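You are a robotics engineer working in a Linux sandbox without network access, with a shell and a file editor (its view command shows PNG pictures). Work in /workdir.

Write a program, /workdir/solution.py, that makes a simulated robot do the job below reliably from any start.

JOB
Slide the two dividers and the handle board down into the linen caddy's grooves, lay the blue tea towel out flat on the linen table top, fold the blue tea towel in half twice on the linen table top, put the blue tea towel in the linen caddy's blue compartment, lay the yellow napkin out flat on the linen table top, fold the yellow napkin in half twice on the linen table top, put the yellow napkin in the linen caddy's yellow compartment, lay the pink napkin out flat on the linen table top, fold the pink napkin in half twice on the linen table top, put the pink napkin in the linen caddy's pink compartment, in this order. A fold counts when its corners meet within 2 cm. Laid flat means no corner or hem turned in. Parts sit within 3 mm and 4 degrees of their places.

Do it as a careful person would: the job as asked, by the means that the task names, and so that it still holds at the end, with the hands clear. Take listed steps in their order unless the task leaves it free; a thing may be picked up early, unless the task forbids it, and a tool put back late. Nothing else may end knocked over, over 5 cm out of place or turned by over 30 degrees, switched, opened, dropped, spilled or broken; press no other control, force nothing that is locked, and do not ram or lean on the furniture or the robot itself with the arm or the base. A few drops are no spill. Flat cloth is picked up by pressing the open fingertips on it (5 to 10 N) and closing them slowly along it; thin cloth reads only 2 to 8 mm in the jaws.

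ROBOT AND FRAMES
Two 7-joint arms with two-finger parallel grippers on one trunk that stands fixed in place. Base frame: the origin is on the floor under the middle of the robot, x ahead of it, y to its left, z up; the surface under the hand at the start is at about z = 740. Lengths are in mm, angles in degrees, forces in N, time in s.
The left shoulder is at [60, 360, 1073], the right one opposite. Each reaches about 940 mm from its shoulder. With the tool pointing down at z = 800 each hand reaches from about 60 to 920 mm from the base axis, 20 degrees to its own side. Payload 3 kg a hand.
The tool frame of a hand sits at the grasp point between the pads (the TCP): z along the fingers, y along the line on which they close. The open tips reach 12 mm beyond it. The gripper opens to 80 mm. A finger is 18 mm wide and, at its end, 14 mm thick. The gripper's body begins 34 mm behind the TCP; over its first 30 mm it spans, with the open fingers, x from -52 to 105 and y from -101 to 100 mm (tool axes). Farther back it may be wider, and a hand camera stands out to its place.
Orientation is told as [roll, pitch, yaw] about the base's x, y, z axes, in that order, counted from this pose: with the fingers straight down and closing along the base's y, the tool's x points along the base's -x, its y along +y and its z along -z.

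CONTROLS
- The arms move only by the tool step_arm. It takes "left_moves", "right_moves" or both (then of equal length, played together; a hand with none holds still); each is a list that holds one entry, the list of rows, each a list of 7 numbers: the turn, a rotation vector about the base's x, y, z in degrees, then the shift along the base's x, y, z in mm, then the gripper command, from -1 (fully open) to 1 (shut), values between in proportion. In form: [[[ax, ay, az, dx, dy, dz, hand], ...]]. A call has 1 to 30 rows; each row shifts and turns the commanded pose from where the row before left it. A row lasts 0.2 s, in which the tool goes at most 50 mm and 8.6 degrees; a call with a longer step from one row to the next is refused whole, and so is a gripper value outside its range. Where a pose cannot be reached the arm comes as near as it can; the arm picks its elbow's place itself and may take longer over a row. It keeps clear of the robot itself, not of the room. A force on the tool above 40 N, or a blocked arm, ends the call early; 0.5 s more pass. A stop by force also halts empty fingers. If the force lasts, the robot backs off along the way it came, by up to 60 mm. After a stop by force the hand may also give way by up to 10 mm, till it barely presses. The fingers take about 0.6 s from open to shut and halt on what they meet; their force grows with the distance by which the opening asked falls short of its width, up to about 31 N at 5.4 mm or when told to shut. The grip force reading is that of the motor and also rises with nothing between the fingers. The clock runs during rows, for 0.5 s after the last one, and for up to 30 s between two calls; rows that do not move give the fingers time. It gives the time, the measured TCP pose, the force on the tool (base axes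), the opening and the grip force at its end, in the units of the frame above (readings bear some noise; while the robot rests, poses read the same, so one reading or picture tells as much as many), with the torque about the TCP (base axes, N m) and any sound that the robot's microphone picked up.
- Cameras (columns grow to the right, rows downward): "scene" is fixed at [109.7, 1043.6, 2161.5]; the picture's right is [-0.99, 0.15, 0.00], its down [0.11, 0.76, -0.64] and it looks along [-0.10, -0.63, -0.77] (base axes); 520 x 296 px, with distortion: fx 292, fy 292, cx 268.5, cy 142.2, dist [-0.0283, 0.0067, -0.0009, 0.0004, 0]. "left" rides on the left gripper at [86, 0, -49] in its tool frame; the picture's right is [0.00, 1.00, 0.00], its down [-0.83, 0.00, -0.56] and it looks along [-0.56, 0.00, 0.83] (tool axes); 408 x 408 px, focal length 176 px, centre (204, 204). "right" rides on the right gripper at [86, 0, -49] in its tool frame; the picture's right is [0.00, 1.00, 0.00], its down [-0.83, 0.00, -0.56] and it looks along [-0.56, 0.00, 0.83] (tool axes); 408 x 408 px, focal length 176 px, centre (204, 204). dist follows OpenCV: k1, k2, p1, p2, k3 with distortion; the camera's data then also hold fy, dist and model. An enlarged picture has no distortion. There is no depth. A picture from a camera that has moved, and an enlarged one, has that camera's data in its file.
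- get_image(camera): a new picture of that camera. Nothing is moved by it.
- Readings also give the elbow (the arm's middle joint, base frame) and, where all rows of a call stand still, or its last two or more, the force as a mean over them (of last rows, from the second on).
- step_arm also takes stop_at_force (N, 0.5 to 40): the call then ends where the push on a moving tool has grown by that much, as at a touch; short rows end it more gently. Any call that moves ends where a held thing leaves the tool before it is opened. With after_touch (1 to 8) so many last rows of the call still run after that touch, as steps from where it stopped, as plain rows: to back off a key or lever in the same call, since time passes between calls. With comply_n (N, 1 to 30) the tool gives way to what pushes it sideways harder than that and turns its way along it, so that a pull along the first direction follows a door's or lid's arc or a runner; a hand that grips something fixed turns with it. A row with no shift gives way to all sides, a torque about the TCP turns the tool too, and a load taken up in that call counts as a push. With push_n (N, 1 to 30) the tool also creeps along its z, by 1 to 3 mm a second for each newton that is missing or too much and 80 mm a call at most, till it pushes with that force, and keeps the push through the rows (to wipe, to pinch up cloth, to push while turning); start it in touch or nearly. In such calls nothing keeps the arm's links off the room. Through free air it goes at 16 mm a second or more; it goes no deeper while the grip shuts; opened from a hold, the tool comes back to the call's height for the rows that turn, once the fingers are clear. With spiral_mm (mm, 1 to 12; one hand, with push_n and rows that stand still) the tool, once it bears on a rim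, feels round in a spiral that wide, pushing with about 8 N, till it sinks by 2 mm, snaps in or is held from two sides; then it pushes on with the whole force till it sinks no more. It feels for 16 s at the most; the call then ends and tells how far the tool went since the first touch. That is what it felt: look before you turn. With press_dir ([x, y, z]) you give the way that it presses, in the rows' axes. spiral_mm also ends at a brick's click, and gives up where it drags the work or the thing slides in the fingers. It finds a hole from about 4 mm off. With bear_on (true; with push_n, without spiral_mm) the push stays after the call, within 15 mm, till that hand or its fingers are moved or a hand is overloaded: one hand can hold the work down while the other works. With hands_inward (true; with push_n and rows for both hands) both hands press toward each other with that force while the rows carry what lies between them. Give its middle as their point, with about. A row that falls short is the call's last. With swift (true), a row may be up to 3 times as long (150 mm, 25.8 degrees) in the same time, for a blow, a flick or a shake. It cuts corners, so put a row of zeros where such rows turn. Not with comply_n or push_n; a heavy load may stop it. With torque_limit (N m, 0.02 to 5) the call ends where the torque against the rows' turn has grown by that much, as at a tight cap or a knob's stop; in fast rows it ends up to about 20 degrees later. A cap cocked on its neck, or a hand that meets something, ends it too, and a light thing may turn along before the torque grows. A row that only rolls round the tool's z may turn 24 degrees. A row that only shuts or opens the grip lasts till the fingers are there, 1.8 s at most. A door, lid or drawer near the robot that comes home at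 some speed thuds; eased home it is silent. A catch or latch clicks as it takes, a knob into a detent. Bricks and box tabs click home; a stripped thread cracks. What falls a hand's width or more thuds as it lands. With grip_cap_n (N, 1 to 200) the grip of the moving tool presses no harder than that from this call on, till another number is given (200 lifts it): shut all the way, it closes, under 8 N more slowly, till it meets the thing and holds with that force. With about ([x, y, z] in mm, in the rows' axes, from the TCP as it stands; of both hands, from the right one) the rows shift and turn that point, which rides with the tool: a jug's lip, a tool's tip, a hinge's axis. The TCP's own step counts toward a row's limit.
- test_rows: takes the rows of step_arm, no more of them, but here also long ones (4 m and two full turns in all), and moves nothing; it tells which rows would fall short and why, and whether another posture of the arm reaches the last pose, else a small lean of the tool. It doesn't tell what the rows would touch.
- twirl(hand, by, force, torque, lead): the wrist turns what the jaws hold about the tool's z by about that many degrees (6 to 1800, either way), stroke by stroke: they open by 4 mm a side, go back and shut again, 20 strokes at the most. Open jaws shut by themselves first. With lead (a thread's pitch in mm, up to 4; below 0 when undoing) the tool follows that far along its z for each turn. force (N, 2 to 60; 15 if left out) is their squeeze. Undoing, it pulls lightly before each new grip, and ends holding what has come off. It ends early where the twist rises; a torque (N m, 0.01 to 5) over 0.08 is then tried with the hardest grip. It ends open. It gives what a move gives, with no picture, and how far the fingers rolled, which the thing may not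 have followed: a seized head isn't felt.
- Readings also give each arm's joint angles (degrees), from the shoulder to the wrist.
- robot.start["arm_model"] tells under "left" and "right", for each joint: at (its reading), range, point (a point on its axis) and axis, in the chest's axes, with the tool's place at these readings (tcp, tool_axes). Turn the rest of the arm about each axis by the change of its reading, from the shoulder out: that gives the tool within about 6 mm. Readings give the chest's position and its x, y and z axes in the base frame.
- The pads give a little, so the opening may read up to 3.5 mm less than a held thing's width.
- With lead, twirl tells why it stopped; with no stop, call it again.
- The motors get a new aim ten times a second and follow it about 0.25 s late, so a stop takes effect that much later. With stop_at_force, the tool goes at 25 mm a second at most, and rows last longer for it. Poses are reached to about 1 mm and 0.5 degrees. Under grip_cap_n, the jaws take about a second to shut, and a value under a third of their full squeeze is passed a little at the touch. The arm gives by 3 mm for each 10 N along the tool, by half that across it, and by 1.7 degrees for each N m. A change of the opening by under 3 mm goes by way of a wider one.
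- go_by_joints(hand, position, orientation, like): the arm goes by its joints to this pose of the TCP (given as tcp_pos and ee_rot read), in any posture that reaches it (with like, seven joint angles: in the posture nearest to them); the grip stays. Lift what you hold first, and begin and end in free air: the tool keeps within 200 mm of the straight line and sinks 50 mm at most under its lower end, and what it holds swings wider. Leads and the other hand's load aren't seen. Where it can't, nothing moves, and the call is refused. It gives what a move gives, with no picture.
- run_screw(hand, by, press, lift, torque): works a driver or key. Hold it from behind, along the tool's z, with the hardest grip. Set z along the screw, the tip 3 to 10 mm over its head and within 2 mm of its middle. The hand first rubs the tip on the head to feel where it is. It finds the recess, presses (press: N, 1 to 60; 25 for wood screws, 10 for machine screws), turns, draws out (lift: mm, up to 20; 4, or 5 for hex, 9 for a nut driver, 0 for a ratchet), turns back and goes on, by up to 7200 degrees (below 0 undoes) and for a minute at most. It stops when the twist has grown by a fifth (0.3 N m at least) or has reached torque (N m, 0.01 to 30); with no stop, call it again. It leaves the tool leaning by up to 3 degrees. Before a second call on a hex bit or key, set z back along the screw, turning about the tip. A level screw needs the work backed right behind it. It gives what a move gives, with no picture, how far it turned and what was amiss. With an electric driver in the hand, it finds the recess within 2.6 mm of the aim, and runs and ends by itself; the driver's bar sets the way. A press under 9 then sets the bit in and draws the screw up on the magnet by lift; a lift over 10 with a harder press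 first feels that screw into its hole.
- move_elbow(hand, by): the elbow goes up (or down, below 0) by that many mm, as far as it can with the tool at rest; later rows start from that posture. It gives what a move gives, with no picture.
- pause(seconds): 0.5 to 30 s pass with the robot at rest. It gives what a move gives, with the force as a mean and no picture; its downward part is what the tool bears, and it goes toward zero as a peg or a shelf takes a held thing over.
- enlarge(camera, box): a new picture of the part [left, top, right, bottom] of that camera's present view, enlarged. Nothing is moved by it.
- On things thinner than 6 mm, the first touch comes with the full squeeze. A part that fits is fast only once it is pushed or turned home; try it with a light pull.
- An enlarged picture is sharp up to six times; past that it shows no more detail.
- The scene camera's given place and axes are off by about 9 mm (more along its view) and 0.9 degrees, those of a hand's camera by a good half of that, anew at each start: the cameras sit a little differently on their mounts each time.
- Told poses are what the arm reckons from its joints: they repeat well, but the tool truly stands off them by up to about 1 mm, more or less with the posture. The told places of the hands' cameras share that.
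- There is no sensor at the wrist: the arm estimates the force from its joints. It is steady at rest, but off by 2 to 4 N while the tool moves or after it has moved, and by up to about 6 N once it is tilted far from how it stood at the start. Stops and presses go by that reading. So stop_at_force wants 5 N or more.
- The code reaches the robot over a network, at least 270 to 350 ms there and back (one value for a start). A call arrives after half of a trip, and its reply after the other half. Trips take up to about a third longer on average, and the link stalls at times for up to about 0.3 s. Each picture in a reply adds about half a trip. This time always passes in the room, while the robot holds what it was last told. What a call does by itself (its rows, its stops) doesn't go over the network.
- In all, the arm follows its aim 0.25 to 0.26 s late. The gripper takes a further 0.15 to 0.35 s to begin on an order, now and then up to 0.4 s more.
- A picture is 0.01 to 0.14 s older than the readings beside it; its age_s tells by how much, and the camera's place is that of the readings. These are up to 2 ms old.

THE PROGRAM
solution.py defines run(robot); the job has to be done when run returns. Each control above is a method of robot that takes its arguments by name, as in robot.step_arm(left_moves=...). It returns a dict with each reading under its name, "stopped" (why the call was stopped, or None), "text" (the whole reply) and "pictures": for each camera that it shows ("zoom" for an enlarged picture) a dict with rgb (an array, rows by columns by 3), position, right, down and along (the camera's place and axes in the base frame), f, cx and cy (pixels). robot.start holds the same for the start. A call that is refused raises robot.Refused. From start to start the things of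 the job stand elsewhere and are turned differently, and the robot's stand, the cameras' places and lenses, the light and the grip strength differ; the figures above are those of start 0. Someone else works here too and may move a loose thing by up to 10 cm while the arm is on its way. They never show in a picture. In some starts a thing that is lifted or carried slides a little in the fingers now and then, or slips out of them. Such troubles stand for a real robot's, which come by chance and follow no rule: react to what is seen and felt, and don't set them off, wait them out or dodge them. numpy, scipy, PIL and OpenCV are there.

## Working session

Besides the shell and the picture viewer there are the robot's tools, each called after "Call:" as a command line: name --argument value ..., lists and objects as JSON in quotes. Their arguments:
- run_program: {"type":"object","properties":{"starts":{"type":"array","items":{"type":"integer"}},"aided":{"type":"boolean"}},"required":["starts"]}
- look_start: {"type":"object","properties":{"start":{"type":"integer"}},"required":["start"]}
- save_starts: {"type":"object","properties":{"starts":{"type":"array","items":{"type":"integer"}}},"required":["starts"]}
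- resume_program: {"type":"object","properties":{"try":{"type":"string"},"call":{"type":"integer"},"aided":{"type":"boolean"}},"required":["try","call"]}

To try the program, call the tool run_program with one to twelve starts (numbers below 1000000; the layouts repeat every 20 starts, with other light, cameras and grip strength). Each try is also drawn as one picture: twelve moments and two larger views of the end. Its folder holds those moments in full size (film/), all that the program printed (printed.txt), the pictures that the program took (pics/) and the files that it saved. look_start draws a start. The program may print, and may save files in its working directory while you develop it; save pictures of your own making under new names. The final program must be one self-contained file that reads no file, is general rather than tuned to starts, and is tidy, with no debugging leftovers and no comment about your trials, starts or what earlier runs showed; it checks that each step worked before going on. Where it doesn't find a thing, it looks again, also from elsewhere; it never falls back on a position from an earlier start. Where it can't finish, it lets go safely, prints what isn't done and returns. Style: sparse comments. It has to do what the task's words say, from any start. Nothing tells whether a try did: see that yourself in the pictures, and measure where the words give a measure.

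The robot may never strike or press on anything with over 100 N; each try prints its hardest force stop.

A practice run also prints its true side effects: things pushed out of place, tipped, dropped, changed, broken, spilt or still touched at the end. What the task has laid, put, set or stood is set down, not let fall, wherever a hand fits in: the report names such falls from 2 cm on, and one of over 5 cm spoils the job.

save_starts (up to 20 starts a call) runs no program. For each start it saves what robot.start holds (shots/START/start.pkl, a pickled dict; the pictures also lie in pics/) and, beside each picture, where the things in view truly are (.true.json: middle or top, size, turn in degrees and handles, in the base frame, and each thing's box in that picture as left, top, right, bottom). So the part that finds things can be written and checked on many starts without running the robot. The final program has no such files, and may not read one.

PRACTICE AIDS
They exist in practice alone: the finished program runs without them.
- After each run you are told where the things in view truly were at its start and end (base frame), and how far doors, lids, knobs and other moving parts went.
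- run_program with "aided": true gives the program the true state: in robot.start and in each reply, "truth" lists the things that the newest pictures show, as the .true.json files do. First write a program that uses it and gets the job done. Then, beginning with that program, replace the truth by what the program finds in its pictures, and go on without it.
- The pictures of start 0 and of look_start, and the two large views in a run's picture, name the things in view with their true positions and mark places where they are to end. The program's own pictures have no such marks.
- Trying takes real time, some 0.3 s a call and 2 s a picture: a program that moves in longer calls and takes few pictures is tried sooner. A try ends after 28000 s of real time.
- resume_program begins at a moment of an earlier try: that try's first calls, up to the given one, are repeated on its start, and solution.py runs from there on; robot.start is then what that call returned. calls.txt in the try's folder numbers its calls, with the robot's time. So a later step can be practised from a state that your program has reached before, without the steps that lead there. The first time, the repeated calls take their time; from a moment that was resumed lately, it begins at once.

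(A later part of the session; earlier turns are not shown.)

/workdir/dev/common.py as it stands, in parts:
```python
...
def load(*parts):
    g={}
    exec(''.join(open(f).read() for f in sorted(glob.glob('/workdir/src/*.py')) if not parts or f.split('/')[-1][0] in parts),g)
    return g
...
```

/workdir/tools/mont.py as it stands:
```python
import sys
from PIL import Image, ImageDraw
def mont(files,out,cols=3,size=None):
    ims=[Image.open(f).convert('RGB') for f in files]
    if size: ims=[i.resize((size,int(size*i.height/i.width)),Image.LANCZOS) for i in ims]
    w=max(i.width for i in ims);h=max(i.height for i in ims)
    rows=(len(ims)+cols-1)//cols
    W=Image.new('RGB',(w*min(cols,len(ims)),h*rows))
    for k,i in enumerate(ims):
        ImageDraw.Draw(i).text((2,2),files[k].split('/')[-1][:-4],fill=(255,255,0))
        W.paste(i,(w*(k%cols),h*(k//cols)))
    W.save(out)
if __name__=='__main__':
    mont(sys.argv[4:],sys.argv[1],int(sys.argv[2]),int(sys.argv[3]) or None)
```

Call:
run_program --starts '[1000,1001,1002,1003,1004,1005,1006,1007,1008,1009,1010,1011]'

```text
start 1000: the program crashed; ended at 108 s after 63 calls; force stops 0; side effects: none; picture: runs/073_start1000/film.png
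truly, at the start (base frame, mm): caddy handle board middle [809.0, -18.0, 780.0], turned -91.0 degrees; white divider middle [733.0, -17.0, 765.0], turned -91.0 degrees; white divider middle [771.0, -17.0, 765.0], turned -91.0 degrees; blue tea towel middle [599.0, 7.0, 757.0], its own corners [[565.0, 61.0, 741.0], [482.0, -31.0, 741.0], [678.0, -35.0, 741.0], [622.0, 133.0, 741.0]], 40% lying open; linen table top top [724.0, -11.0, 740.0], turned -90.0 degrees; linen caddy's blue compartment top [676.0, -395.0, 748.0], turned -90.0 degrees; yellow napkin middle [493.0, 292.0, 757.0], its own corners [[410.0, 374.0, 744.0], [403.0, 260.0, 741.0], [506.0, 206.0, 741.0], [608.0, 329.0, 744.0]], 34% lying open; linen caddy's yellow compartment top [510.0, -395.0, 748.0], turned -90.0 degrees; pink napkin middle [718.0, 392.0, 756.0], its own corners [[726.0, 502.0, 741.0], [744.0, 440.0, 741.0], [769.0, 369.0, 751.0], [646.0, 418.0, 741.0]], 29% lying open; linen caddy's pink compartment top [842.0, -395.0, 748.0], turned -90.0 degrees; linen caddy middle [676.0, -395.0, 779.0], turned -90.0 degrees; slotted holder middle [771.0, -17.0, 748.0], turned -91.0 degrees
truly, at the end (base frame, mm): caddy handle board middle [808.0, -18.0, 780.0], turned -91.0 degrees; white divider middle [593.0, -394.0, 768.0], turned -90.0 degrees; white divider middle [770.0, -18.0, 765.0], turned -91.0 degrees; blue tea towel middle [599.0, 7.0, 757.0], its own corners [[565.0, 61.0, 741.0], [482.0, -31.0, 741.0], [677.0, -35.0, 741.0], [622.0, 133.0, 741.0]], 40% lying open; linen table top top [724.0, -11.0, 740.0], turned -90.0 degrees; linen caddy's blue compartment top [676.0, -394.0, 748.0], turned -90.0 degrees; yellow napkin middle [493.0, 292.0, 757.0], its own corners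 [[410.0, 374.0, 744.0], [403.0, 260.0, 741.0], [506.0, 206.0, 741.0], [608.0, 329.0, 744.0]], 34% lying open; linen caddy's yellow compartment top [510.0, -394.0, 748.0], turned -90.0 degrees; pink napkin middle [718.0, 392.0, 756.0], its own corners [[726.0, 502.0, 741.0], [744.0, 440.0, 741.0], [769.0, 369.0, 751.0], [646.0, 418.0, 741.0]], 29% lying open; linen caddy's pink compartment top [842.0, -394.0, 748.0], turned -90.0 degrees; linen caddy middle [676.0, -394.0, 779.0], turned -90.0 degrees
Traceback (most recent call last):
  File "solution.py", line 1982, in run
    fitter.fit(board)
    ~~~~~~~~~~^^^^^^^
  File "solution.py", line 1200, in fit
    hand, height = self.rescue(board, pose, fumbles) or (None, None)
                   ~~~~~~~~~~~^^^^^^^^^^^^^^^^^^^^^^
  File "solution.py", line 1085, in rescue
    arms, grips = self.arms, list(islice(self.rescue_grips(board, pose), fumbles % 5 + 1))
                             ~~~~^^^^^^^^^^^^^^^^^^^^^^^^^^^^^^^^^^^^^^^^^^^^^^^^^^^^^^^^^
  File "solution.py", line 1066, in rescue_grips
    turn = Rotation.from_matrix(axes * (-1, 1, -1)).as_euler('xyz', degrees=True)
           ~~~~~~~~~~~~~~~~~~~~^^^^^^^^^^^^^^^^^^^^
  File "scipy/spatial/transform/_rotation.pyx", line 1143, in scipy.spatial.transform._rotation.Rotation.from_matrix
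ValueError: Non-positive determinant (left-handed or null coordinate frame) in rotation matrix 0: [[-8.84580887e-04  0.00000000e+00  0.00000000e+00]
 [ 9.99999609e-01 -0.00000000e+00  0.00000000e+00]
 [ 0.00000000e+00  0.00000000e+00  0.00000000e+00]].

start 1001: the program ran to its end; ended at 2610 s after 1158 calls; force stops 8, the hardest at 40 N; side effects: none; picture: runs/073_start1001/film.png
truly, at the start (base frame, mm): caddy handle board middle [721.0, -40.0, 780.0], turned -78.0 degrees; white divider middle [646.0, -56.0, 765.0], turned -78.0 degrees; white divider middle [684.0, -48.0, 765.0], turned -78.0 degrees; blue tea towel middle [499.0, 57.0, 756.0], its own corners [[465.0, 111.0, 741.0], [382.0, 19.0, 741.0], [577.0, 15.0, 741.0], [522.0, 183.0, 741.0]], 40% lying open; linen table top top [624.0, 39.0, 740.0], turned -90.0 degrees; linen caddy's blue compartment top [576.0, -345.0, 748.0], turned -90.0 degrees; yellow napkin middle [414.0, 425.0, 755.0], its own corners [[342.0, 514.0, 741.0], [320.0, 363.0, 741.0], [446.0, 358.0, 744.0], [522.0, 471.0, 743.0]], 36% lying open; pink napkin middle [687.0, 335.0, 755.0], its own corners [[675.0, 449.0, 741.0], [702.0, 384.0, 741.0], [739.0, 240.0, 741.0], [637.0, 362.0, 741.0]], 31% lying open; linen caddy's pink compartment top [742.0, -345.0, 748.0], turned -90.0 degrees; linen caddy middle [576.0, -345.0, 779.0], turned -90.0 degrees; slotted holder middle [684.0, -48.0, 748.0], turned -78.0 degrees; caddy leaflet middle [868.0, 100.0, 873.0], turned -90.0 degrees
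truly, at the end (base frame, mm): caddy handle board middle [327.0, -343.0, 783.0], turned -90.0 degrees; white divider middle [492.0, -343.0, 768.0], turned -90.0 degrees; white divider middle [659.0, -343.0, 768.0], turned -90.0 degrees; blue tea towel middle [567.0, -345.0, 754.0], its own corners [[516.0, -251.0, 749.0], [519.0, -241.0, 749.0], [515.0, -244.0, 753.0], [526.0, -244.0, 758.0]], 25% lying open; linen table top top [624.0, 39.0, 740.0], turned -90.0 degrees; linen caddy's blue compartment top [576.0, -343.0, 748.0], turned -90.0 degrees; yellow napkin middle [406.0, -339.0, 753.0], its own corners [[342.0, -287.0, 749.0], [356.0, -270.0, 749.0], [356.0, -273.0, 750.0], [363.0, -267.0, 749.0]], 27% lying open; linen caddy's yellow compartment top [410.0, -343.0, 748.0], turned -90.0 degrees; pink napkin middle [739.0, -340.0, 751.0], its own corners [[681.0, -281.0, 749.0], [693.0, -272.0, 750.0], [690.0, -274.0, 755.0], [684.0, -276.0, 749.0]], 27% lying open; linen caddy's pink compartment top [742.0, -344.0, 748.0], turned -90.0 degrees; linen caddy middle [576.0, -343.0, 779.0], turned -90.0 degrees; slotted holder middle [685.0, -49.0, 748.0], turned -78.0 degrees

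start 1002: the program ran to its end; ended at 2260 s after 1013 calls; force stops 0; side effects: none; picture: runs/073_start1002/film.png
truly, at the start (base frame, mm): caddy handle board middle [761.0, -163.0, 780.0], turned -87.0 degrees; white divider middle [685.0, -168.0, 765.0], turned -87.0 degrees; white divider middle [723.0, -165.0, 765.0], turned -87.0 degrees; blue tea towel middle [549.0, -43.0, 756.0], its own corners [[515.0, 11.0, 741.0], [432.0, -81.0, 741.0], [628.0, -85.0, 741.0], [572.0, 83.0, 741.0]], 40% lying open; linen table top top [674.0, -61.0, 740.0], turned -90.0 degrees; linen caddy's blue compartment top [626.0, -445.0, 748.0], turned -90.0 degrees; yellow napkin middle [473.0, 366.0, 758.0], its own corners [[395.0, 448.0, 756.0], [368.0, 342.0, 741.0], [467.0, 281.0, 742.0], [596.0, 398.0, 744.0]], 34% lying open; linen caddy's yellow compartment top [460.0, -445.0, 748.0], turned -90.0 degrees; pink napkin middle [706.0, 338.0, 756.0], its own corners [[730.0, 447.0, 741.0], [712.0, 367.0, 742.0], [751.0, 246.0, 742.0], [647.0, 366.0, 741.0]], 29% lying open; linen caddy's pink compartment top [792.0, -445.0, 748.0], turned -90.0 degrees; linen caddy middle [626.0, -445.0, 779.0], turned -90.0 degrees; slotted holder middle [723.0, -165.0, 748.0], turned -87.0 degrees
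truly, at the end (base frame, mm): caddy handle board middle [378.0, -438.0, 783.0], turned 90.0 degrees; white divider middle [543.0, -437.0, 768.0], turned -90.0 degrees; white divider middle [709.0, -436.0, 768.0], turned -90.0 degrees; blue tea towel middle [621.0, -433.0, 752.0], its own corners [[563.0, -336.0, 752.0], [572.0, -338.0, 761.0], [563.0, -339.0, 749.0], [564.0, -336.0, 750.0]], 26% lying open; linen table top top [674.0, -61.0, 740.0], turned -90.0 degrees; linen caddy's blue compartment top [626.0, -436.0, 748.0], turned -90.0 degrees; yellow napkin middle [451.0, -432.0, 751.0], its own corners [[402.0, -364.0, 752.0], [403.0, -365.0, 753.0], [401.0, -372.0, 749.0], [401.0, -368.0, 750.0]], 27% lying open; linen caddy's yellow compartment top [460.0, -437.0, 748.0], turned -90.0 degrees; pink napkin middle [789.0, -431.0, 752.0], its own corners [[732.0, -369.0, 753.0], [738.0, -365.0, 749.0], [734.0, -367.0, 750.0], [731.0, -368.0, 752.0]], 26% lying open; linen caddy's pink compartment top [792.0, -435.0, 748.0], turned -90.0 degrees; linen caddy middle [626.0, -436.0, 779.0], turned -90.0 degrees; slotted holder middle [723.0, -165.0, 748.0], turned -87.0 degrees; caddy leaflet middle [927.0, -23.0, 873.0], turned -90.0 degrees

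start 1003: the program ran to its end; ended at 1977 s after 879 calls; force stops 0; side effects: none; picture: runs/073_start1003/film.png
truly, at the start (base frame, mm): caddy handle board middle [770.0, -61.0, 780.0], turned -94.0 degrees; white divider middle [694.0, -56.0, 765.0], turned -94.0 degrees; white divider middle [732.0, -58.0, 765.0], turned -94.0 degrees; blue tea towel middle [550.0, 7.0, 756.0], its own corners [[515.0, 61.0, 741.0], [432.0, -31.0, 741.0], [628.0, -35.0, 741.0], [572.0, 133.0, 741.0]], 41% lying open; linen table top top [674.0, -11.0, 740.0], turned -90.0 degrees; linen caddy's blue compartment top [626.0, -395.0, 748.0], turned -90.0 degrees; yellow napkin middle [450.0, 342.0, 759.0], its own corners [[358.0, 393.0, 742.0], [382.0, 285.0, 741.0], [484.0, 239.0, 741.0], [574.0, 393.0, 742.0]], 36% lying open; linen caddy's yellow compartment top [460.0, -395.0, 748.0], turned -90.0 degrees; pink napkin middle [726.0, 360.0, 756.0], its own corners [[712.0, 459.0, 741.0], [735.0, 400.0, 741.0], [736.0, 332.0, 780.0], [658.0, 409.0, 741.0]], 30% lying open; linen caddy's pink compartment top [792.0, -395.0, 748.0], turned -90.0 degrees; slotted holder middle [732.0, -58.0, 748.0], turned -94.0 degrees; linen caddy middle [626.0, -395.0, 779.0], turned -90.0 degrees; caddy leaflet middle [918.0, 50.0, 873.0], turned -90.0 degrees
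truly, at the end (base frame, mm): caddy handle board middle [376.0, -392.0, 783.0], turned -90.0 degrees; white divider middle [542.0, -393.0, 768.0], turned -90.0 degrees; white divider middle [708.0, -392.0, 768.0], turned -90.0 degrees; blue tea towel middle [618.0, -393.0, 753.0], its own corners [[568.0, -298.0, 749.0], [568.0, -292.0, 750.0], [565.0, -291.0, 752.0], [577.0, -292.0, 755.0]], 26% lying open; linen table top top [674.0, -11.0, 740.0], turned -90.0 degrees; linen caddy's blue compartment top [626.0, -393.0, 748.0], turned -90.0 degrees; yellow napkin middle [452.0, -392.0, 753.0], its own corners [[406.0, -319.0, 750.0], [409.0, -326.0, 749.0], [406.0, -326.0, 749.0], [409.0, -320.0, 758.0]], 26% lying open; linen caddy's yellow compartment top [460.0, -392.0, 748.0], turned -90.0 degrees; pink napkin middle [786.0, -397.0, 752.0], its own corners [[730.0, -339.0, 756.0], [729.0, -334.0, 753.0], [729.0, -330.0, 753.0], [734.0, -333.0, 749.0]], 26% lying open; linen caddy's pink compartment top [792.0, -393.0, 748.0], turned -90.0 degrees; linen caddy middle [626.0, -393.0, 779.0], turned -90.0 degrees; slotted holder middle [734.0, -58.0, 748.0], turned -95.0 degrees

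start 1004: the program ran to its end; ended at 2596 s after 1142 calls; force stops 0; side effects: none; picture: runs/073_start1004/film.png
truly, at the start (base frame, mm): caddy handle board middle [771.0, -183.0, 780.0], turned -86.0 degrees; white divider middle [695.0, -188.0, 765.0], turned -86.0 degrees; white divider middle [733.0, -186.0, 765.0], turned -86.0 degrees; blue tea towel middle [550.0, -93.0, 756.0], its own corners [[515.0, -39.0, 741.0], [432.0, -131.0, 741.0], [628.0, -135.0, 741.0], [572.0, 33.0, 741.0]], 41% lying open; linen table top top [674.0, -111.0, 740.0], turned -90.0 degrees; linen caddy's blue compartment top [626.0, -495.0, 748.0], turned -90.0 degrees; yellow napkin middle [477.0, 221.0, 757.0], its own corners [[418.0, 308.0, 741.0], [379.0, 180.0, 741.0], [504.0, 148.0, 741.0], [598.0, 246.0, 741.0]], 31% lying open; linen caddy's yellow compartment top [460.0, -495.0, 748.0], turned -90.0 degrees; pink napkin middle [741.0, 259.0, 757.0], its own corners [[762.0, 385.0, 769.0], [744.0, 314.0, 741.0], [786.0, 149.0, 741.0], [654.0, 245.0, 741.0]], 32% lying open; linen caddy's pink compartment top [792.0, -495.0, 748.0], turned -90.0 degrees; linen caddy middle [626.0, -495.0, 779.0], turned -90.0 degrees; slotted holder middle [733.0, -186.0, 748.0], turned -86.0 degrees
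truly, at the end (base frame, mm): caddy handle board middle [377.0, -491.0, 783.0], turned -90.0 degrees; white divider middle [543.0, -493.0, 768.0], turned -90.0 degrees; white divider middle [709.0, -493.0, 768.0], turned -90.0 degrees; blue tea towel middle [621.0, -490.0, 753.0], its own corners [[566.0, -393.0, 760.0], [569.0, -395.0, 761.0], [565.0, -393.0, 749.0], [567.0, -392.0, 754.0]], 25% lying open; linen table top top [674.0, -111.0, 740.0], turned -90.0 degrees; linen caddy's blue compartment top [626.0, -492.0, 748.0], turned -90.0 degrees; yellow napkin middle [455.0, -491.0, 751.0], its own corners [[405.0, -427.0, 749.0], [409.0, -424.0, 757.0], [403.0, -423.0, 752.0], [402.0, -425.0, 751.0]], 27% lying open; linen caddy's yellow compartment top [460.0, -492.0, 748.0], turned -90.0 degrees; pink napkin middle [786.0, -492.0, 751.0], its own corners [[730.0, -427.0, 750.0], [734.0, -430.0, 760.0], [734.0, -429.0, 749.0], [731.0, -427.0, 749.0]], 27% lying open; linen caddy's pink compartment top [792.0, -492.0, 748.0], turned -90.0 degrees; linen caddy middle [626.0, -492.0, 779.0], turned -90.0 degrees; slotted holder middle [738.0, -186.0, 748.0], turned -87.0 degrees

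start 1005: the program ran to its end; ended at 2920 s after 1312 calls; force stops 0; side effects: none; picture: runs/073_start1005/film.png
truly, at the start (base frame, mm): caddy handle board middle [824.0, -4.0, 780.0], turned -82.0 degrees; white divider middle [749.0, -14.0, 765.0], turned -82.0 degrees; white divider middle [786.0, -9.0, 765.0], turned -82.0 degrees; blue tea towel middle [600.0, 106.0, 756.0], its own corners [[565.0, 161.0, 741.0], [482.0, 69.0, 741.0], [678.0, 64.0, 741.0], [622.0, 233.0, 741.0]], 41% lying open; linen table top top [724.0, 89.0, 740.0], turned -90.0 degrees; linen caddy's blue compartment top [676.0, -295.0, 748.0], turned -90.0 degrees; yellow napkin middle [511.0, 472.0, 757.0], its own corners [[441.0, 556.0, 744.0], [425.0, 431.0, 741.0], [554.0, 401.0, 741.0], [628.0, 495.0, 741.0]], 29% lying open; linen caddy's yellow compartment top [510.0, -295.0, 748.0], turned -90.0 degrees; pink napkin middle [765.0, 453.0, 756.0], its own corners [[762.0, 580.0, 741.0], [782.0, 491.0, 741.0], [805.0, 321.0, 741.0], [706.0, 458.0, 744.0]], 39% lying open; linen caddy's pink compartment top [842.0, -295.0, 748.0], turned -90.0 degrees; linen caddy middle [676.0, -295.0, 779.0], turned -90.0 degrees
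truly, at the end (base frame, mm): caddy handle board middle [427.0, -292.0, 783.0], turned -90.0 degrees; white divider middle [593.0, -293.0, 768.0], turned -90.0 degrees; white divider middle [759.0, -293.0, 768.0], turned -90.0 degrees; blue tea towel middle [673.0, -292.0, 753.0], its own corners [[618.0, -193.0, 758.0], [615.0, -191.0, 750.0], [624.0, -195.0, 750.0], [631.0, -196.0, 749.0]], 27% lying open; linen table top top [724.0, 89.0, 740.0], turned -90.0 degrees; linen caddy's blue compartment top [676.0, -292.0, 748.0], turned -90.0 degrees; yellow napkin middle [504.0, -287.0, 751.0], its own corners [[455.0, -225.0, 749.0], [453.0, -225.0, 750.0], [453.0, -218.0, 750.0], [454.0, -219.0, 751.0]], 27% lying open; linen caddy's yellow compartment top [510.0, -292.0, 748.0], turned -90.0 degrees; pink napkin middle [838.0, -291.0, 751.0], its own corners [[784.0, -229.0, 749.0], [789.0, -227.0, 752.0], [785.0, -226.0, 751.0], [784.0, -227.0, 751.0]], 26% lying open; linen caddy's pink compartment top [842.0, -293.0, 748.0], turned -90.0 degrees; linen caddy middle [676.0, -292.0, 779.0], turned -90.0 degrees; slotted holder middle [788.0, -8.0, 748.0], turned -83.0 degrees

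start 1006: the program ran to its end; ended at 1208 s after 659 calls; force stops 0; side effects: ln caddy was pushed out of place; picture: runs/073_start1006/film.png
truly, at the start (base frame, mm): caddy handle board middle [770.0, -196.0, 780.0], turned -98.0 degrees; white divider middle [695.0, -185.0, 765.0], turned -98.0 degrees; white divider middle [732.0, -190.0, 765.0], turned -98.0 degrees; blue tea towel middle [550.0, -94.0, 756.0], its own corners [[515.0, -39.0, 741.0], [432.0, -131.0, 741.0], [628.0, -136.0, 741.0], [572.0, 33.0, 741.0]], 41% lying open; linen table top top [674.0, -111.0, 740.0], turned -90.0 degrees; linen caddy's blue compartment top [626.0, -495.0, 748.0], turned -90.0 degrees; yellow napkin middle [457.0, 201.0, 758.0], its own corners [[363.0, 270.0, 763.0], [369.0, 144.0, 741.0], [491.0, 135.0, 744.0], [544.0, 285.0, 742.0]], 34% lying open; linen caddy's yellow compartment top [460.0, -495.0, 748.0], turned -90.0 degrees; pink napkin middle [725.0, 250.0, 757.0], its own corners [[764.0, 358.0, 743.0], [742.0, 293.0, 741.0], [707.0, 106.0, 741.0], [652.0, 273.0, 741.0]], 33% lying open; linen caddy's pink compartment top [792.0, -495.0, 748.0], turned -90.0 degrees; slotted holder middle [732.0, -190.0, 748.0], turned -98.0 degrees; linen caddy middle [626.0, -495.0, 779.0], turned -90.0 degrees; caddy leaflet middle [922.0, -67.0, 873.0], turned -91.0 degrees
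truly, at the end (base frame, mm): caddy handle board middle [770.0, -196.0, 780.0], turned -98.0 degrees; white divider middle [475.0, -248.0, 790.0], turned 0.0 degrees; white divider middle [732.0, -190.0, 765.0], turned -98.0 degrees; blue tea towel middle [528.0, -95.0, 745.0], its own corners [[498.0, -38.0, 741.0], [418.0, -136.0, 744.0], [610.0, -140.0, 741.0], [604.0, 37.0, 741.0]], 42% lying open; linen table top top [674.0, -111.0, 740.0], turned -90.0 degrees; linen caddy's blue compartment top [460.0, -334.0, 751.0], turned -177.0 degrees; yellow napkin middle [457.0, 201.0, 758.0], its own corners [[363.0, 270.0, 763.0], [369.0, 144.0, 741.0], [491.0, 135.0, 744.0], [544.0, 285.0, 742.0]], 34% lying open; linen caddy's yellow compartment top [449.0, -169.0, 753.0], turned -177.0 degrees; pink napkin middle [725.0, 250.0, 757.0], its own corners [[764.0, 358.0, 743.0], [742.0, 293.0, 741.0], [707.0, 106.0, 741.0], [652.0, 273.0, 741.0]], 33% lying open; linen caddy's pink compartment top [470.0, -500.0, 749.0], turned -177.0 degrees; linen caddy middle [460.0, -335.0, 782.0], turned -177.0 degrees; slotted holder middle [732.0, -190.0, 748.0], turned -98.0 degrees
Stopped: the near divider would not go into its grooves. Not done: fit the near divider; fit the far divider; fit the handle board; lay out, fold and stow the blue tea towel; lay out, fold and stow the yellow napkin; lay out, fold and stow the pink napkin.

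start 1007: the program ran to its end; ended at 2321 s after 1068 calls; force stops 0; side effects: none; picture: runs/073_start1007/film.png
truly, at the start (base frame, mm): caddy handle board middle [811.0, -50.0, 780.0], turned -85.0 degrees; white divider middle [736.0, -57.0, 765.0], turned -85.0 degrees; white divider middle [773.0, -54.0, 765.0], turned -85.0 degrees; blue tea towel middle [599.0, 57.0, 756.0], its own corners [[565.0, 111.0, 741.0], [482.0, 19.0, 741.0], [678.0, 14.0, 741.0], [622.0, 183.0, 741.0]], 40% lying open; linen table top top [724.0, 39.0, 740.0], turned -90.0 degrees; linen caddy's blue compartment top [676.0, -345.0, 748.0], turned -90.0 degrees; yellow napkin middle [516.0, 427.0, 759.0], its own corners [[451.0, 518.0, 753.0], [411.0, 409.0, 741.0], [511.0, 349.0, 741.0], [641.0, 468.0, 750.0]], 36% lying open; linen caddy's yellow compartment top [510.0, -345.0, 748.0], turned -90.0 degrees; pink napkin middle [745.0, 423.0, 757.0], its own corners [[734.0, 524.0, 741.0], [755.0, 470.0, 741.0], [785.0, 394.0, 751.0], [671.0, 443.0, 741.0]], 30% lying open; linen caddy's pink compartment top [842.0, -345.0, 748.0], turned -90.0 degrees; linen caddy middle [676.0, -345.0, 779.0], turned -90.0 degrees; slotted holder middle [773.0, -54.0, 748.0], turned -85.0 degrees
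truly, at the end (base frame, mm): caddy handle board middle [427.0, -344.0, 783.0], turned -90.0 degrees; white divider middle [593.0, -344.0, 768.0], turned -90.0 degrees; white divider middle [759.0, -345.0, 768.0], turned -90.0 degrees; blue tea towel middle [674.0, -343.0, 753.0], its own corners [[623.0, -244.0, 751.0], [628.0, -247.0, 749.0], [619.0, -247.0, 754.0], [616.0, -244.0, 752.0]], 26% lying open; linen table top top [724.0, 39.0, 740.0], turned -90.0 degrees; linen caddy's blue compartment top [676.0, -344.0, 748.0], turned -90.0 degrees; yellow napkin middle [504.0, -345.0, 753.0], its own corners [[457.0, -280.0, 749.0], [457.0, -278.0, 752.0], [454.0, -277.0, 754.0], [460.0, -279.0, 754.0]], 25% lying open; linen caddy's yellow compartment top [510.0, -344.0, 748.0], turned -90.0 degrees; pink napkin middle [842.0, -349.0, 754.0], its own corners [[787.0, -291.0, 749.0], [804.0, -284.0, 752.0], [786.0, -285.0, 749.0], [798.0, -276.0, 751.0]], 25% lying open; linen caddy's pink compartment top [842.0, -344.0, 748.0], turned -90.0 degrees; linen caddy middle [676.0, -344.0, 779.0], turned -90.0 degrees; slotted holder middle [779.0, -56.0, 748.0], turned -81.0 degrees

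start 1008: the program ran to its end; ended at 1514 s after 676 calls; force stops 1, the hardest at 47 N; side effects: none; picture: runs/073_start1008/film.png
truly, at the start (base frame, mm): caddy handle board middle [787.0, -100.0, 780.0], turned -89.0 degrees; white divider middle [711.0, -101.0, 765.0], turned -89.0 degrees; white divider middle [749.0, -100.0, 765.0], turned -89.0 degrees; blue tea towel middle [550.0, 7.0, 756.0], its own corners [[515.0, 61.0, 741.0], [432.0, -31.0, 741.0], [628.0, -35.0, 741.0], [572.0, 133.0, 741.0]], 41% lying open; linen table top top [674.0, -11.0, 740.0], turned -90.0 degrees; linen caddy's blue compartment top [626.0, -395.0, 748.0], turned -90.0 degrees; yellow napkin middle [453.0, 332.0, 758.0], its own corners [[382.0, 415.0, 743.0], [359.0, 297.0, 741.0], [455.0, 259.0, 744.0], [570.0, 369.0, 745.0]], 34% lying open; linen caddy's yellow compartment top [460.0, -395.0, 748.0], turned -90.0 degrees; pink napkin middle [717.0, 392.0, 757.0], its own corners [[744.0, 501.0, 749.0], [724.0, 430.0, 741.0], [716.0, 244.0, 741.0], [649.0, 431.0, 741.0]], 36% lying open; linen caddy's pink compartment top [792.0, -395.0, 748.0], turned -90.0 degrees; linen caddy middle [626.0, -395.0, 779.0], turned -90.0 degrees; slotted holder middle [749.0, -100.0, 748.0], turned -89.0 degrees
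truly, at the end (base frame, mm): caddy handle board middle [377.0, -392.0, 783.0], turned -90.0 degrees; white divider middle [543.0, -392.0, 768.0], turned -90.0 degrees; white divider middle [709.0, -391.0, 768.0], turned -90.0 degrees; blue tea towel middle [620.0, -391.0, 753.0], its own corners [[561.0, -296.0, 754.0], [568.0, -297.0, 755.0], [564.0, -298.0, 749.0], [563.0, -294.0, 751.0]], 25% lying open; linen table top top [674.0, -11.0, 740.0], turned -90.0 degrees; linen caddy's blue compartment top [626.0, -391.0, 748.0], turned -90.0 degrees; yellow napkin middle [452.0, -388.0, 751.0], its own corners [[397.0, -319.0, 750.0], [401.0, -320.0, 752.0], [401.0, -326.0, 749.0], [401.0, -325.0, 750.0]], 27% lying open; linen caddy's yellow compartment top [460.0, -392.0, 748.0], turned -90.0 degrees; pink napkin middle [782.0, -390.0, 754.0], its own corners [[732.0, -321.0, 749.0], [745.0, -325.0, 753.0], [732.0, -322.0, 751.0], [736.0, -321.0, 750.0]], 25% lying open; linen caddy's pink compartment top [792.0, -390.0, 748.0], turned -90.0 degrees; linen caddy middle [626.0, -391.0, 779.0], turned -90.0 degrees; slotted holder middle [749.0, -100.0, 748.0], turned -89.0 degrees

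start 1009: the program ran to its end; ended at 2914 s after 1331 calls; force stops 3, the hardest at 40 N; side effects: none; picture: runs/073_start1009/film.png
truly, at the start (base frame, mm): caddy handle board middle [671.0, 31.0, 780.0], turned -88.0 degrees; white divider middle [595.0, 29.0, 765.0], turned -88.0 degrees; white divider middle [633.0, 30.0, 765.0], turned -88.0 degrees; blue tea towel middle [450.0, 157.0, 756.0], its own corners [[415.0, 211.0, 741.0], [332.0, 119.0, 741.0], [528.0, 114.0, 741.0], [472.0, 283.0, 741.0]], 41% lying open; linen table top top [574.0, 139.0, 740.0], turned -90.0 degrees; linen caddy's blue compartment top [526.0, -245.0, 748.0], turned -90.0 degrees; yellow napkin middle [358.0, 530.0, 757.0], its own corners [[260.0, 586.0, 741.0], [296.0, 460.0, 741.0], [401.0, 467.0, 741.0], [465.0, 592.0, 746.0]], 32% lying open; linen caddy's yellow compartment top [360.0, -245.0, 748.0], turned -90.0 degrees; pink napkin middle [622.0, 498.0, 756.0], its own corners [[675.0, 606.0, 753.0], [643.0, 555.0, 741.0], [635.0, 372.0, 741.0], [567.0, 533.0, 741.0]], 29% lying open; linen caddy's pink compartment top [692.0, -245.0, 748.0], turned -90.0 degrees; slotted holder middle [633.0, 30.0, 748.0], turned -88.0 degrees; linen caddy middle [526.0, -245.0, 779.0], turned -90.0 degrees
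truly, at the end (base frame, mm): caddy handle board middle [277.0, -245.0, 783.0], turned -89.0 degrees; white divider middle [443.0, -243.0, 768.0], turned -89.0 degrees; white divider middle [609.0, -240.0, 768.0], turned -89.0 degrees; blue tea towel middle [424.0, 160.0, 742.0], its own corners [[519.0, -35.0, 741.0], [506.0, 355.0, 741.0], [301.0, 358.0, 741.0], [301.0, -33.0, 741.0]], 88% lying open; linen table top top [574.0, 139.0, 740.0], turned -90.0 degrees; linen caddy's blue compartment top [526.0, -241.0, 748.0], turned -89.0 degrees; yellow napkin middle [358.0, 530.0, 757.0], its own corners [[260.0, 586.0, 741.0], [296.0, 460.0, 741.0], [401.0, 467.0, 741.0], [465.0, 592.0, 746.0]], 32% lying open; linen caddy's yellow compartment top [360.0, -244.0, 748.0], turned -89.0 degrees; pink napkin middle [622.0, 498.0, 756.0], its own corners [[675.0, 606.0, 753.0], [643.0, 555.0, 741.0], [635.0, 372.0, 741.0], [567.0, 533.0, 741.0]], 29% lying open; linen caddy's pink compartment top [692.0, -238.0, 748.0], turned -89.0 degrees; slotted holder middle [636.0, 28.0, 748.0], turned -90.0 degrees; linen caddy middle [526.0, -241.0, 779.0], turned -89.0 degrees; caddy leaflet middle [818.0, 200.0, 873.0], turned -90.0 degrees
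Stopped: the blue tea towel would not lie flat. Not done: lay out, fold and stow the blue tea towel; lay out, fold and stow the yellow napkin; lay out, fold and stow the pink napkin.

start 1010: the program ran to its end; ended at 1869 s after 895 calls; force stops 0; side effects: none; picture: runs/073_start1010/film.png
truly, at the start (base frame, mm): caddy handle board middle [865.0, -122.0, 780.0], turned -88.0 degrees; white divider middle [789.0, -124.0, 765.0], turned -88.0 degrees; white divider middle [827.0, -123.0, 765.0], turned -88.0 degrees; blue tea towel middle [650.0, 6.0, 756.0], its own corners [[615.0, 61.0, 741.0], [532.0, -31.0, 741.0], [728.0, -36.0, 741.0], [672.0, 133.0, 741.0]], 41% lying open; linen table top top [774.0, -11.0, 740.0], turned -90.0 degrees; linen caddy's blue compartment top [726.0, -395.0, 748.0], turned -90.0 degrees; yellow napkin middle [543.0, 402.0, 755.0], its own corners [[449.0, 477.0, 742.0], [441.0, 372.0, 741.0], [556.0, 316.0, 741.0], [667.0, 415.0, 746.0]], 36% lying open; linen caddy's yellow compartment top [560.0, -395.0, 748.0], turned -90.0 degrees; pink napkin middle [783.0, 343.0, 756.0], its own corners [[772.0, 457.0, 742.0], [792.0, 372.0, 741.0], [817.0, 223.0, 741.0], [707.0, 372.0, 741.0]], 36% lying open; linen caddy's pink compartment top [892.0, -395.0, 748.0], turned -90.0 degrees; linen caddy middle [726.0, -395.0, 779.0], turned -90.0 degrees
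truly, at the end (base frame, mm): caddy handle board middle [474.0, -392.0, 783.0], turned -90.0 degrees; white divider middle [640.0, -393.0, 768.0], turned -90.0 degrees; white divider middle [806.0, -393.0, 768.0], turned -90.0 degrees; blue tea towel middle [716.0, -392.0, 754.0], its own corners [[664.0, -292.0, 751.0], [673.0, -297.0, 769.0], [660.0, -297.0, 749.0], [664.0, -291.0, 749.0]], 25% lying open; linen table top top [774.0, -11.0, 740.0], turned -90.0 degrees; linen caddy's blue compartment top [724.0, -393.0, 748.0], turned -90.0 degrees; yellow napkin middle [543.0, -391.0, 755.0], its own corners [[502.0, -326.0, 752.0], [499.0, -323.0, 749.0], [499.0, -324.0, 750.0], [499.0, -324.0, 751.0]], 23% lying open; linen caddy's yellow compartment top [558.0, -392.0, 748.0], turned -90.0 degrees; pink napkin middle [887.0, -392.0, 753.0], its own corners [[839.0, -328.0, 761.0], [840.0, -321.0, 749.0], [826.0, -325.0, 749.0], [845.0, -329.0, 759.0]], 27% lying open; linen caddy's pink compartment top [890.0, -394.0, 748.0], turned -90.0 degrees; linen caddy middle [724.0, -393.0, 779.0], turned -90.0 degrees; slotted holder middle [834.0, -127.0, 748.0], turned -91.0 degrees

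start 1011: the program ran to its end; ended at 1906 s after 871 calls; force stops 0; side effects: none; picture: runs/073_start1011/film.png
truly, at the start (base frame, mm): caddy handle board middle [824.0, -167.0, 780.0], turned -83.0 degrees; white divider middle [748.0, -177.0, 765.0], turned -83.0 degrees; white divider middle [786.0, -172.0, 765.0], turned -83.0 degrees; blue tea towel middle [600.0, -43.0, 756.0], its own corners [[565.0, 11.0, 741.0], [482.0, -81.0, 741.0], [678.0, -85.0, 741.0], [622.0, 83.0, 741.0]], 41% lying open; linen table top top [724.0, -61.0, 740.0], turned -90.0 degrees; linen caddy's blue compartment top [676.0, -445.0, 748.0], turned -90.0 degrees; yellow napkin middle [510.0, 347.0, 758.0], its own corners [[436.0, 432.0, 747.0], [405.0, 340.0, 741.0], [504.0, 261.0, 741.0], [630.0, 394.0, 745.0]], 38% lying open; linen caddy's yellow compartment top [510.0, -445.0, 748.0], turned -90.0 degrees; pink napkin middle [790.0, 322.0, 755.0], its own corners [[774.0, 421.0, 741.0], [797.0, 353.0, 741.0], [842.0, 283.0, 746.0], [744.0, 318.0, 741.0]], 27% lying open; linen caddy's pink compartment top [842.0, -445.0, 748.0], turned -90.0 degrees; linen caddy middle [676.0, -445.0, 779.0], turned -90.0 degrees; slotted holder middle [786.0, -172.0, 748.0], turned -83.0 degrees
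truly, at the end (base frame, mm): caddy handle board middle [428.0, -442.0, 783.0], turned -90.0 degrees; white divider middle [594.0, -443.0, 768.0], turned -90.0 degrees; white divider middle [761.0, -442.0, 768.0], turned -90.0 degrees; blue tea towel middle [677.0, -440.0, 752.0], its own corners [[622.0, -344.0, 755.0], [619.0, -342.0, 752.0], [623.0, -342.0, 751.0], [625.0, -345.0, 749.0]], 26% lying open; linen table top top [724.0, -61.0, 740.0], turned -90.0 degrees; linen caddy's blue compartment top [677.0, -442.0, 748.0], turned -90.0 degrees; yellow napkin middle [505.0, -441.0, 752.0], its own corners [[458.0, -373.0, 749.0], [459.0, -372.0, 749.0], [456.0, -371.0, 750.0], [457.0, -373.0, 751.0]], 26% lying open; linen caddy's yellow compartment top [511.0, -442.0, 748.0], turned -90.0 degrees; pink napkin middle [838.0, -441.0, 755.0], its own corners [[790.0, -378.0, 750.0], [798.0, -378.0, 749.0], [787.0, -381.0, 759.0], [784.0, -377.0, 756.0]], 24% lying open; linen caddy's pink compartment top [843.0, -443.0, 748.0], turned -90.0 degrees; linen caddy middle [677.0, -442.0, 779.0], turned -90.0 degrees; slotted holder middle [797.0, -199.0, 748.0], turned -81.0 degrees
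```

```bash
cd /workdir; ls runs/073_start1000 runs/073_start1000/pics | tr '\n' ' '; echo; tail -22 runs/073_start1000/calls.txt | cut -c1-210; echo; sed -n 14,62p runs/073_start1006/calls.txt | cut -c1-200; sed -n 150,222p src/c2_boards.py
```

```text
runs/073_start1000: calls.txt film film.png pics printed.txt solution.py  runs/073_start1000/pics: 000_left.json 000_left.png 000_right.json 000_right.png 000_scene.json 000_scene.png 002_right.json 002_right.png 005_right.json 005_right.png 007_right.json 007_right.png 010_left.json 010_left.png 012_left.json 012_left.png 015_zoom.json 015_zoom.png 017_zoom.json 017_zoom.png 020_zoom.json 020_zoom.png 025_zoom.json 025_zoom.png 031_zoom.json 031_zoom.png 034_right.json 034_right.png 066_zoom.json 066_zoom.png 068_zoom.json 068_zoom.png 071_zoom.json 071_zoom.png 
42 83.2 s test_rows
43 85.2 s step_arm
44 87.4 s step_arm
45 88.4 s step_arm
46 90.4 s step_arm
47 92.6 s step_arm
48 93.7 s step_arm
49 95.1 s step_arm
50 98.4 s step_arm
51 98.8 s enlarge
52 100.9 s step_arm
53 101.2 s enlarge
54 103.7 s step_arm
55 104.1 s enlarge
56 105.8 s test_rows
57 106.1 s test_rows
58 106.5 s test_rows
59 106.8 s test_rows
60 107.1 s test_rows
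61 107.5 s test_rows
62 107.8 s test_rows
63 108.2 s test_rows

14 25.7 s enlarge
15 28.0 s step_arm
16 28.3 s enlarge
17 30.5 s test_rows
18 31.5 s step_arm
19 35.0 s step_arm
20 35.3 s enlarge
21 36.5 s step_arm
22 38.5 s step_arm
23 40.3 s step_arm
24 42.4 s step_arm
25 42.7 s enlarge
26 47.3 s step_arm
27 48.3 s step_arm
28 51.7 s step_arm
29 52.0 s enlarge
30 54.4 s step_arm
31 54.7 s enlarge
32 57.4 s step_arm
33 57.7 s enlarge
34 60.7 s test_rows
35 61.6 s step_arm
36 61.9 s test_rows
37 62.9 s step_arm
38 66.0 s step_arm
39 68.7 s step_arm
40 69.7 s step_arm
41 71.1 s step_arm
42 73.5 s step_arm
43 74.5 s step_arm
44 78.3 s step_arm
45 81.2 s step_arm
46 81.5 s get_image
47 84.2 s step_arm
48 84.5 s test_rows
49 85.5 s step_arm
50 87.2 s step_arm
51 87.5 s enlarge
52 91.5 s step_arm
53 91.8 s get_image
54 93.0 s step_arm
55 94.0 s step_arm
56 95.0 s step_arm
57 96.0 s step_arm
58 102.8 s step_arm
59 109.5 s step_arm
60 116.3 s step_arm
61 117.3 s step_arm
62 119.2 s step_arm
    return vec(*max(found)[1:])


def approach(way, gap):
    """Way points in free air above a way point, and this far short of it along the fingers."""
    near = way._replace(at=way.at - tool_axes(way.turn)[:, 2] * gap)
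    return [near._replace(at=raised(near.at - tool_axes(way.turn)[:, 2] * 25, max(CLEAR + 30, near.at[2] + 30))), near]


class Fitter:
    """Takes the boards from wherever they are and slides them into their grooves."""

    def __init__(self, arms, eyes, table):
        self.arms, self.eyes, self.table = arms, eyes, table
        self.seated, self.waiting, self.before, self.home = [], [], None, None
        self.low = vec(table.front - 10, table.right - 290)
        self.high = vec(table.front + 500, table.right + 400)

    def survey(self, aside):
        """Three views of the caddy and the table beside it."""
        x, y = (self.low + self.high) / 2
        corners = raised(self.low + (self.high - self.low) * (SQUARE + 1) / 2, FLOOR)
        stations = [((x - 170, y - 20, 1200), 0), ((min(x + 110, 640), min(y + 60, -100), 1170), 0), ((x - 20, y - 200, 1200), 30)]
        return [self.eyes.aim('right', vec(*camera) + aside, corners, yaw) for camera, yaw in stations]

    def evidence(self, board, views):
        return [(view, board_evidence(board, view, self.eyes.wood['right'])) for view in views]

    def beside_caddy(self, board, views, standing=True):
        """The poses of the boards of this kind that are not yet in the caddy, nearest first."""
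        evidence, found = self.evidence(board, views), []
        for _ in range(2 if board is BOARDS[0] else 1):
            best = search_boards(board, evidence, (self.low[0], self.table.right + 60), self.high, standing)[:1]
            if best and best[0][0] > (0.4 if standing else 0.6):
                found.append(best[0][1])
                for view, image in evidence:
                    outline = cv2.convexHull(view.pixel(board_corners(board, found[-1])).astype(np.int32))
                    cv2.fillConvexPoly(image, outline, 0)
                    cv2.polylines(image, [outline], True, 0, 3)
        return sorted(found, key=lambda pose: pose[0])

    def refined(self, board, pose, views):
        levels = [board_level(view, self.eyes.wood['right']) for view in views]
        return fit_outlines(pose, vec(8, 8, 10, 4, 4, 25),
                            lambda p: [(view, board_corners(board, p), level) for view, level in zip(views, levels)], (10, 6, 4))[0]

    def displaced(self, board, views, least):
        """The pose of such a board where the scene has changed since its first sight, or None."""
        evidence = [(view, image * changes(view, before)) for (view, image), before in zip(self.evidence(board, views), self.before)]
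        best = search_boards(board, evidence, self.low, self.high, False)[:1]
        return self.refined(board, best[0][1], views) if best and best[0][0] > least else None

    def find(self, board, misses):
        """The board's pose: where the scene has changed since its first sight, or else beside the caddy."""
        views, pose = self.survey((0, 0, 0)), None
        standing = self.beside_caddy(board, views)
        if self.before is not None:
            pose = self.displaced(board, views, 0.55 if len(standing) > (board is BOARDS[0]) else 0.37)
        if pose is None and misses % 3 == 2:
            pose = next((self.refined(board, p, views) for p in self.beside_caddy(board, views, False)), None)
        if pose is None and standing:
            pose = standing[0]
            if self.before is None:
                self.before = views
                self.note_holder(board, pose)
        for aside in ((-40, 130, -30), (-90, -70, -60)):
            if pose is None:
                views = self.survey(aside)
                standing = self.beside_caddy(board, views)
                pose = next(iter(standing or self.beside_caddy(board, views, False)), None)
        if pose is None:
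            raise Failed(f'the {board.name} is not to be seen')
        if self.table.holder is None:
```

View /workdir/runs/073_start1006/film.png

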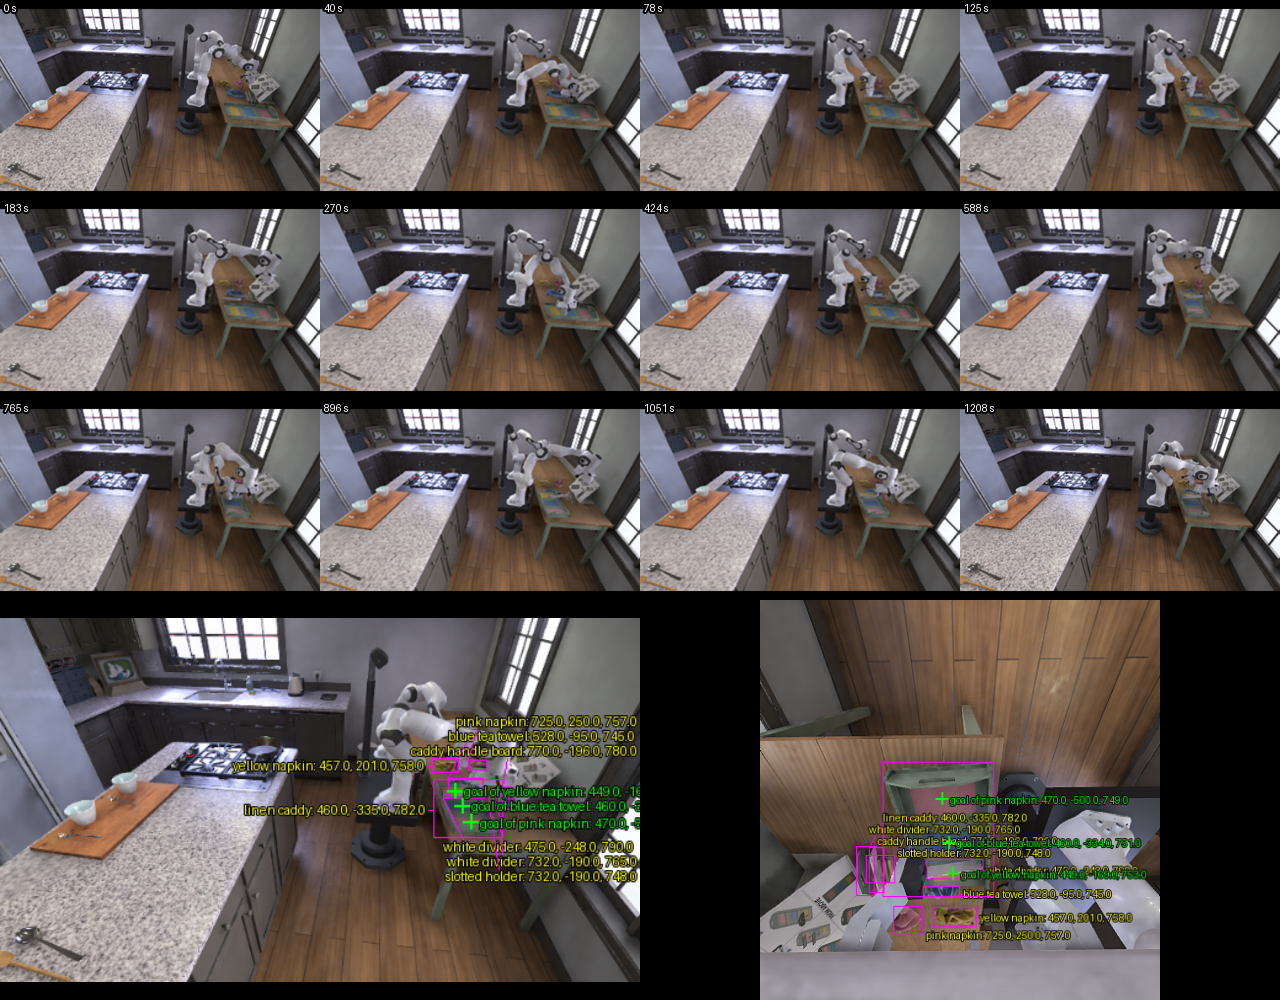

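```bash
cd /workdir; ls runs/073_start1006/pics/*.png | sed 's/.*\///' | head -60 | tr '\n' ' '; echo; awk '$2<400 && ($4=="enlarge"||$4=="get_image"){printf "%s:%s ",$2,substr($4,1,1)}' runs/073_start1006/calls.txt; echo; python3 tools/mont.py /tmp/a.png 6 260 $(ls runs/073_start1006/pics/*.png | sed -n 11,46p); python3 tools/mont.py /tmp/b.png 3 400 runs/073_start1000/pics/0{66,68,71}_zoom.png; python3 - <<'E'
import json,glob
for f in sorted(glob.glob('/workdir/runs/073_start1006/pics/*.json'))[10:46]:
    j=json.load(open(f)); print(f[-14:-5],[round(v) for v in j['position']],end='; ')
E
sed -n 151,175p src/c1_caddy.py
```

```text
000_left.png 000_right.png 000_scene.png 002_right.png 005_right.png 007_right.png 010_left.png 012_left.png 015_zoom.png 017_zoom.png 020_zoom.png 025_zoom.png 031_zoom.png 036_zoom.png 039_zoom.png 041_zoom.png 058_right.png 064_zoom.png 067_right.png 084_right.png 088_zoom.png 090_right.png 110_zoom.png 112_zoom.png 115_zoom.png 119_zoom.png 125_zoom.png 127_right.png 145_right.png 148_zoom.png 150_right.png 168_right.png 171_zoom.png 173_right.png 186_right.png 189_zoom.png 192_right.png 207_right.png 211_zoom.png 213_right.png 230_right.png 236_zoom.png 238_zoom.png 240_zoom.png 245_zoom.png 250_zoom.png 252_right.png 265_right.png 268_zoom.png 270_right.png 286_right.png 289_zoom.png 294_right.png 297_zoom.png 301_right.png 304_zoom.png 308_right.png 315_zoom.png 317_zoom.png 319_zoom.png 
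4.1:g 7.7:g 10.9:g 14.7:g 17.9:g 22.4:e 25.7:e 28.3:e 35.3:e 42.7:e 52.0:e 54.7:e 57.7:e 81.5:g 87.5:e 91.8:g 128.7:g 133.5:e 137.7:g 178.2:e 180.8:e 183.6:e 191.0:e 199.2:e 203.2:g 242.1:g 246.5:e 250.8:g 289.6:g 293.8:e 298.0:g 332.8:g 337.3:e 341.6:g 379.5:g 384.2:e 388.5:g 
/020_zoom [553, -515, 1202]; /025_zoom [675, -313, 882]; /031_zoom [675, -315, 904]; /036_zoom [403, -335, 1202]; /039_zoom [639, -255, 1172]; /041_zoom [553, -515, 1200]; 058_right [333, -250, 825]; /064_zoom [340, -250, 894]; 067_right [540, -630, 878]; 084_right [343, -250, 819]; /088_zoom [343, -250, 894]; 090_right [540, -627, 879]; /110_zoom [402, -334, 1202]; /112_zoom [639, -255, 1170]; /115_zoom [553, -515, 1201]; /119_zoom [346, -280, 877]; /125_zoom [346, -279, 895]; 127_right [541, -627, 878]; 145_right [342, -250, 820]; /148_zoom [342, -249, 895]; 150_right [538, -626, 879]; 168_right [343, -250, 819]; /171_zoom [344, -250, 895]; 173_right [539, -626, 879]; 186_right [343, -250, 820]; /189_zoom [341, -250, 894]; 192_right [540, -627, 879]; 207_right [344, -249, 820]; /211_zoom [342, -249, 894]; 213_right [540, -628, 879]; 230_right [342, -249, 819]; /236_zoom [404, -334, 1202]; /238_zoom [639, -254, 1171]; /240_zoom [552, -515, 1201]; /245_zoom [343, -252, 878]; /250_zoom [343, -252, 896]; 
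    def measure_caddy(self, hand):
        """Updates the caddy's pose from where the hand stands; true if the patches were seen."""
        view = self.eyes.whole(hand)
        levels, mount = patch_levels(view, self.filled), self.eyes.mount[hand]

        def scene(values):
            view.correct(mount + np.r_[view.told[1][2] * values[3], 0, 0, 0])
            return patches(view, levels, values[:3])

        found, agreeing = fit_outlines(np.r_[self.caddy, 0], (20, 20, 5, 1), scene, (16, 6, 2.5))
        if agreeing > 55:
            self.caddy = found[:3]
        return agreeing > 55

    def refind_caddy(self):
        for aside in ((-110, -60), (0, -20), (-180, 30)):
            self.eyes.go('right', raised(self.caddy[:2] + aside, 1100), vec(0, 15, 90))
            if self.measure_caddy('right'):
                return
            pose = spot_caddy(self.eyes.whole('right'))
            if pose is not None:
                self.caddy = pose
        raise Failed('the caddy is not to be seen')
```

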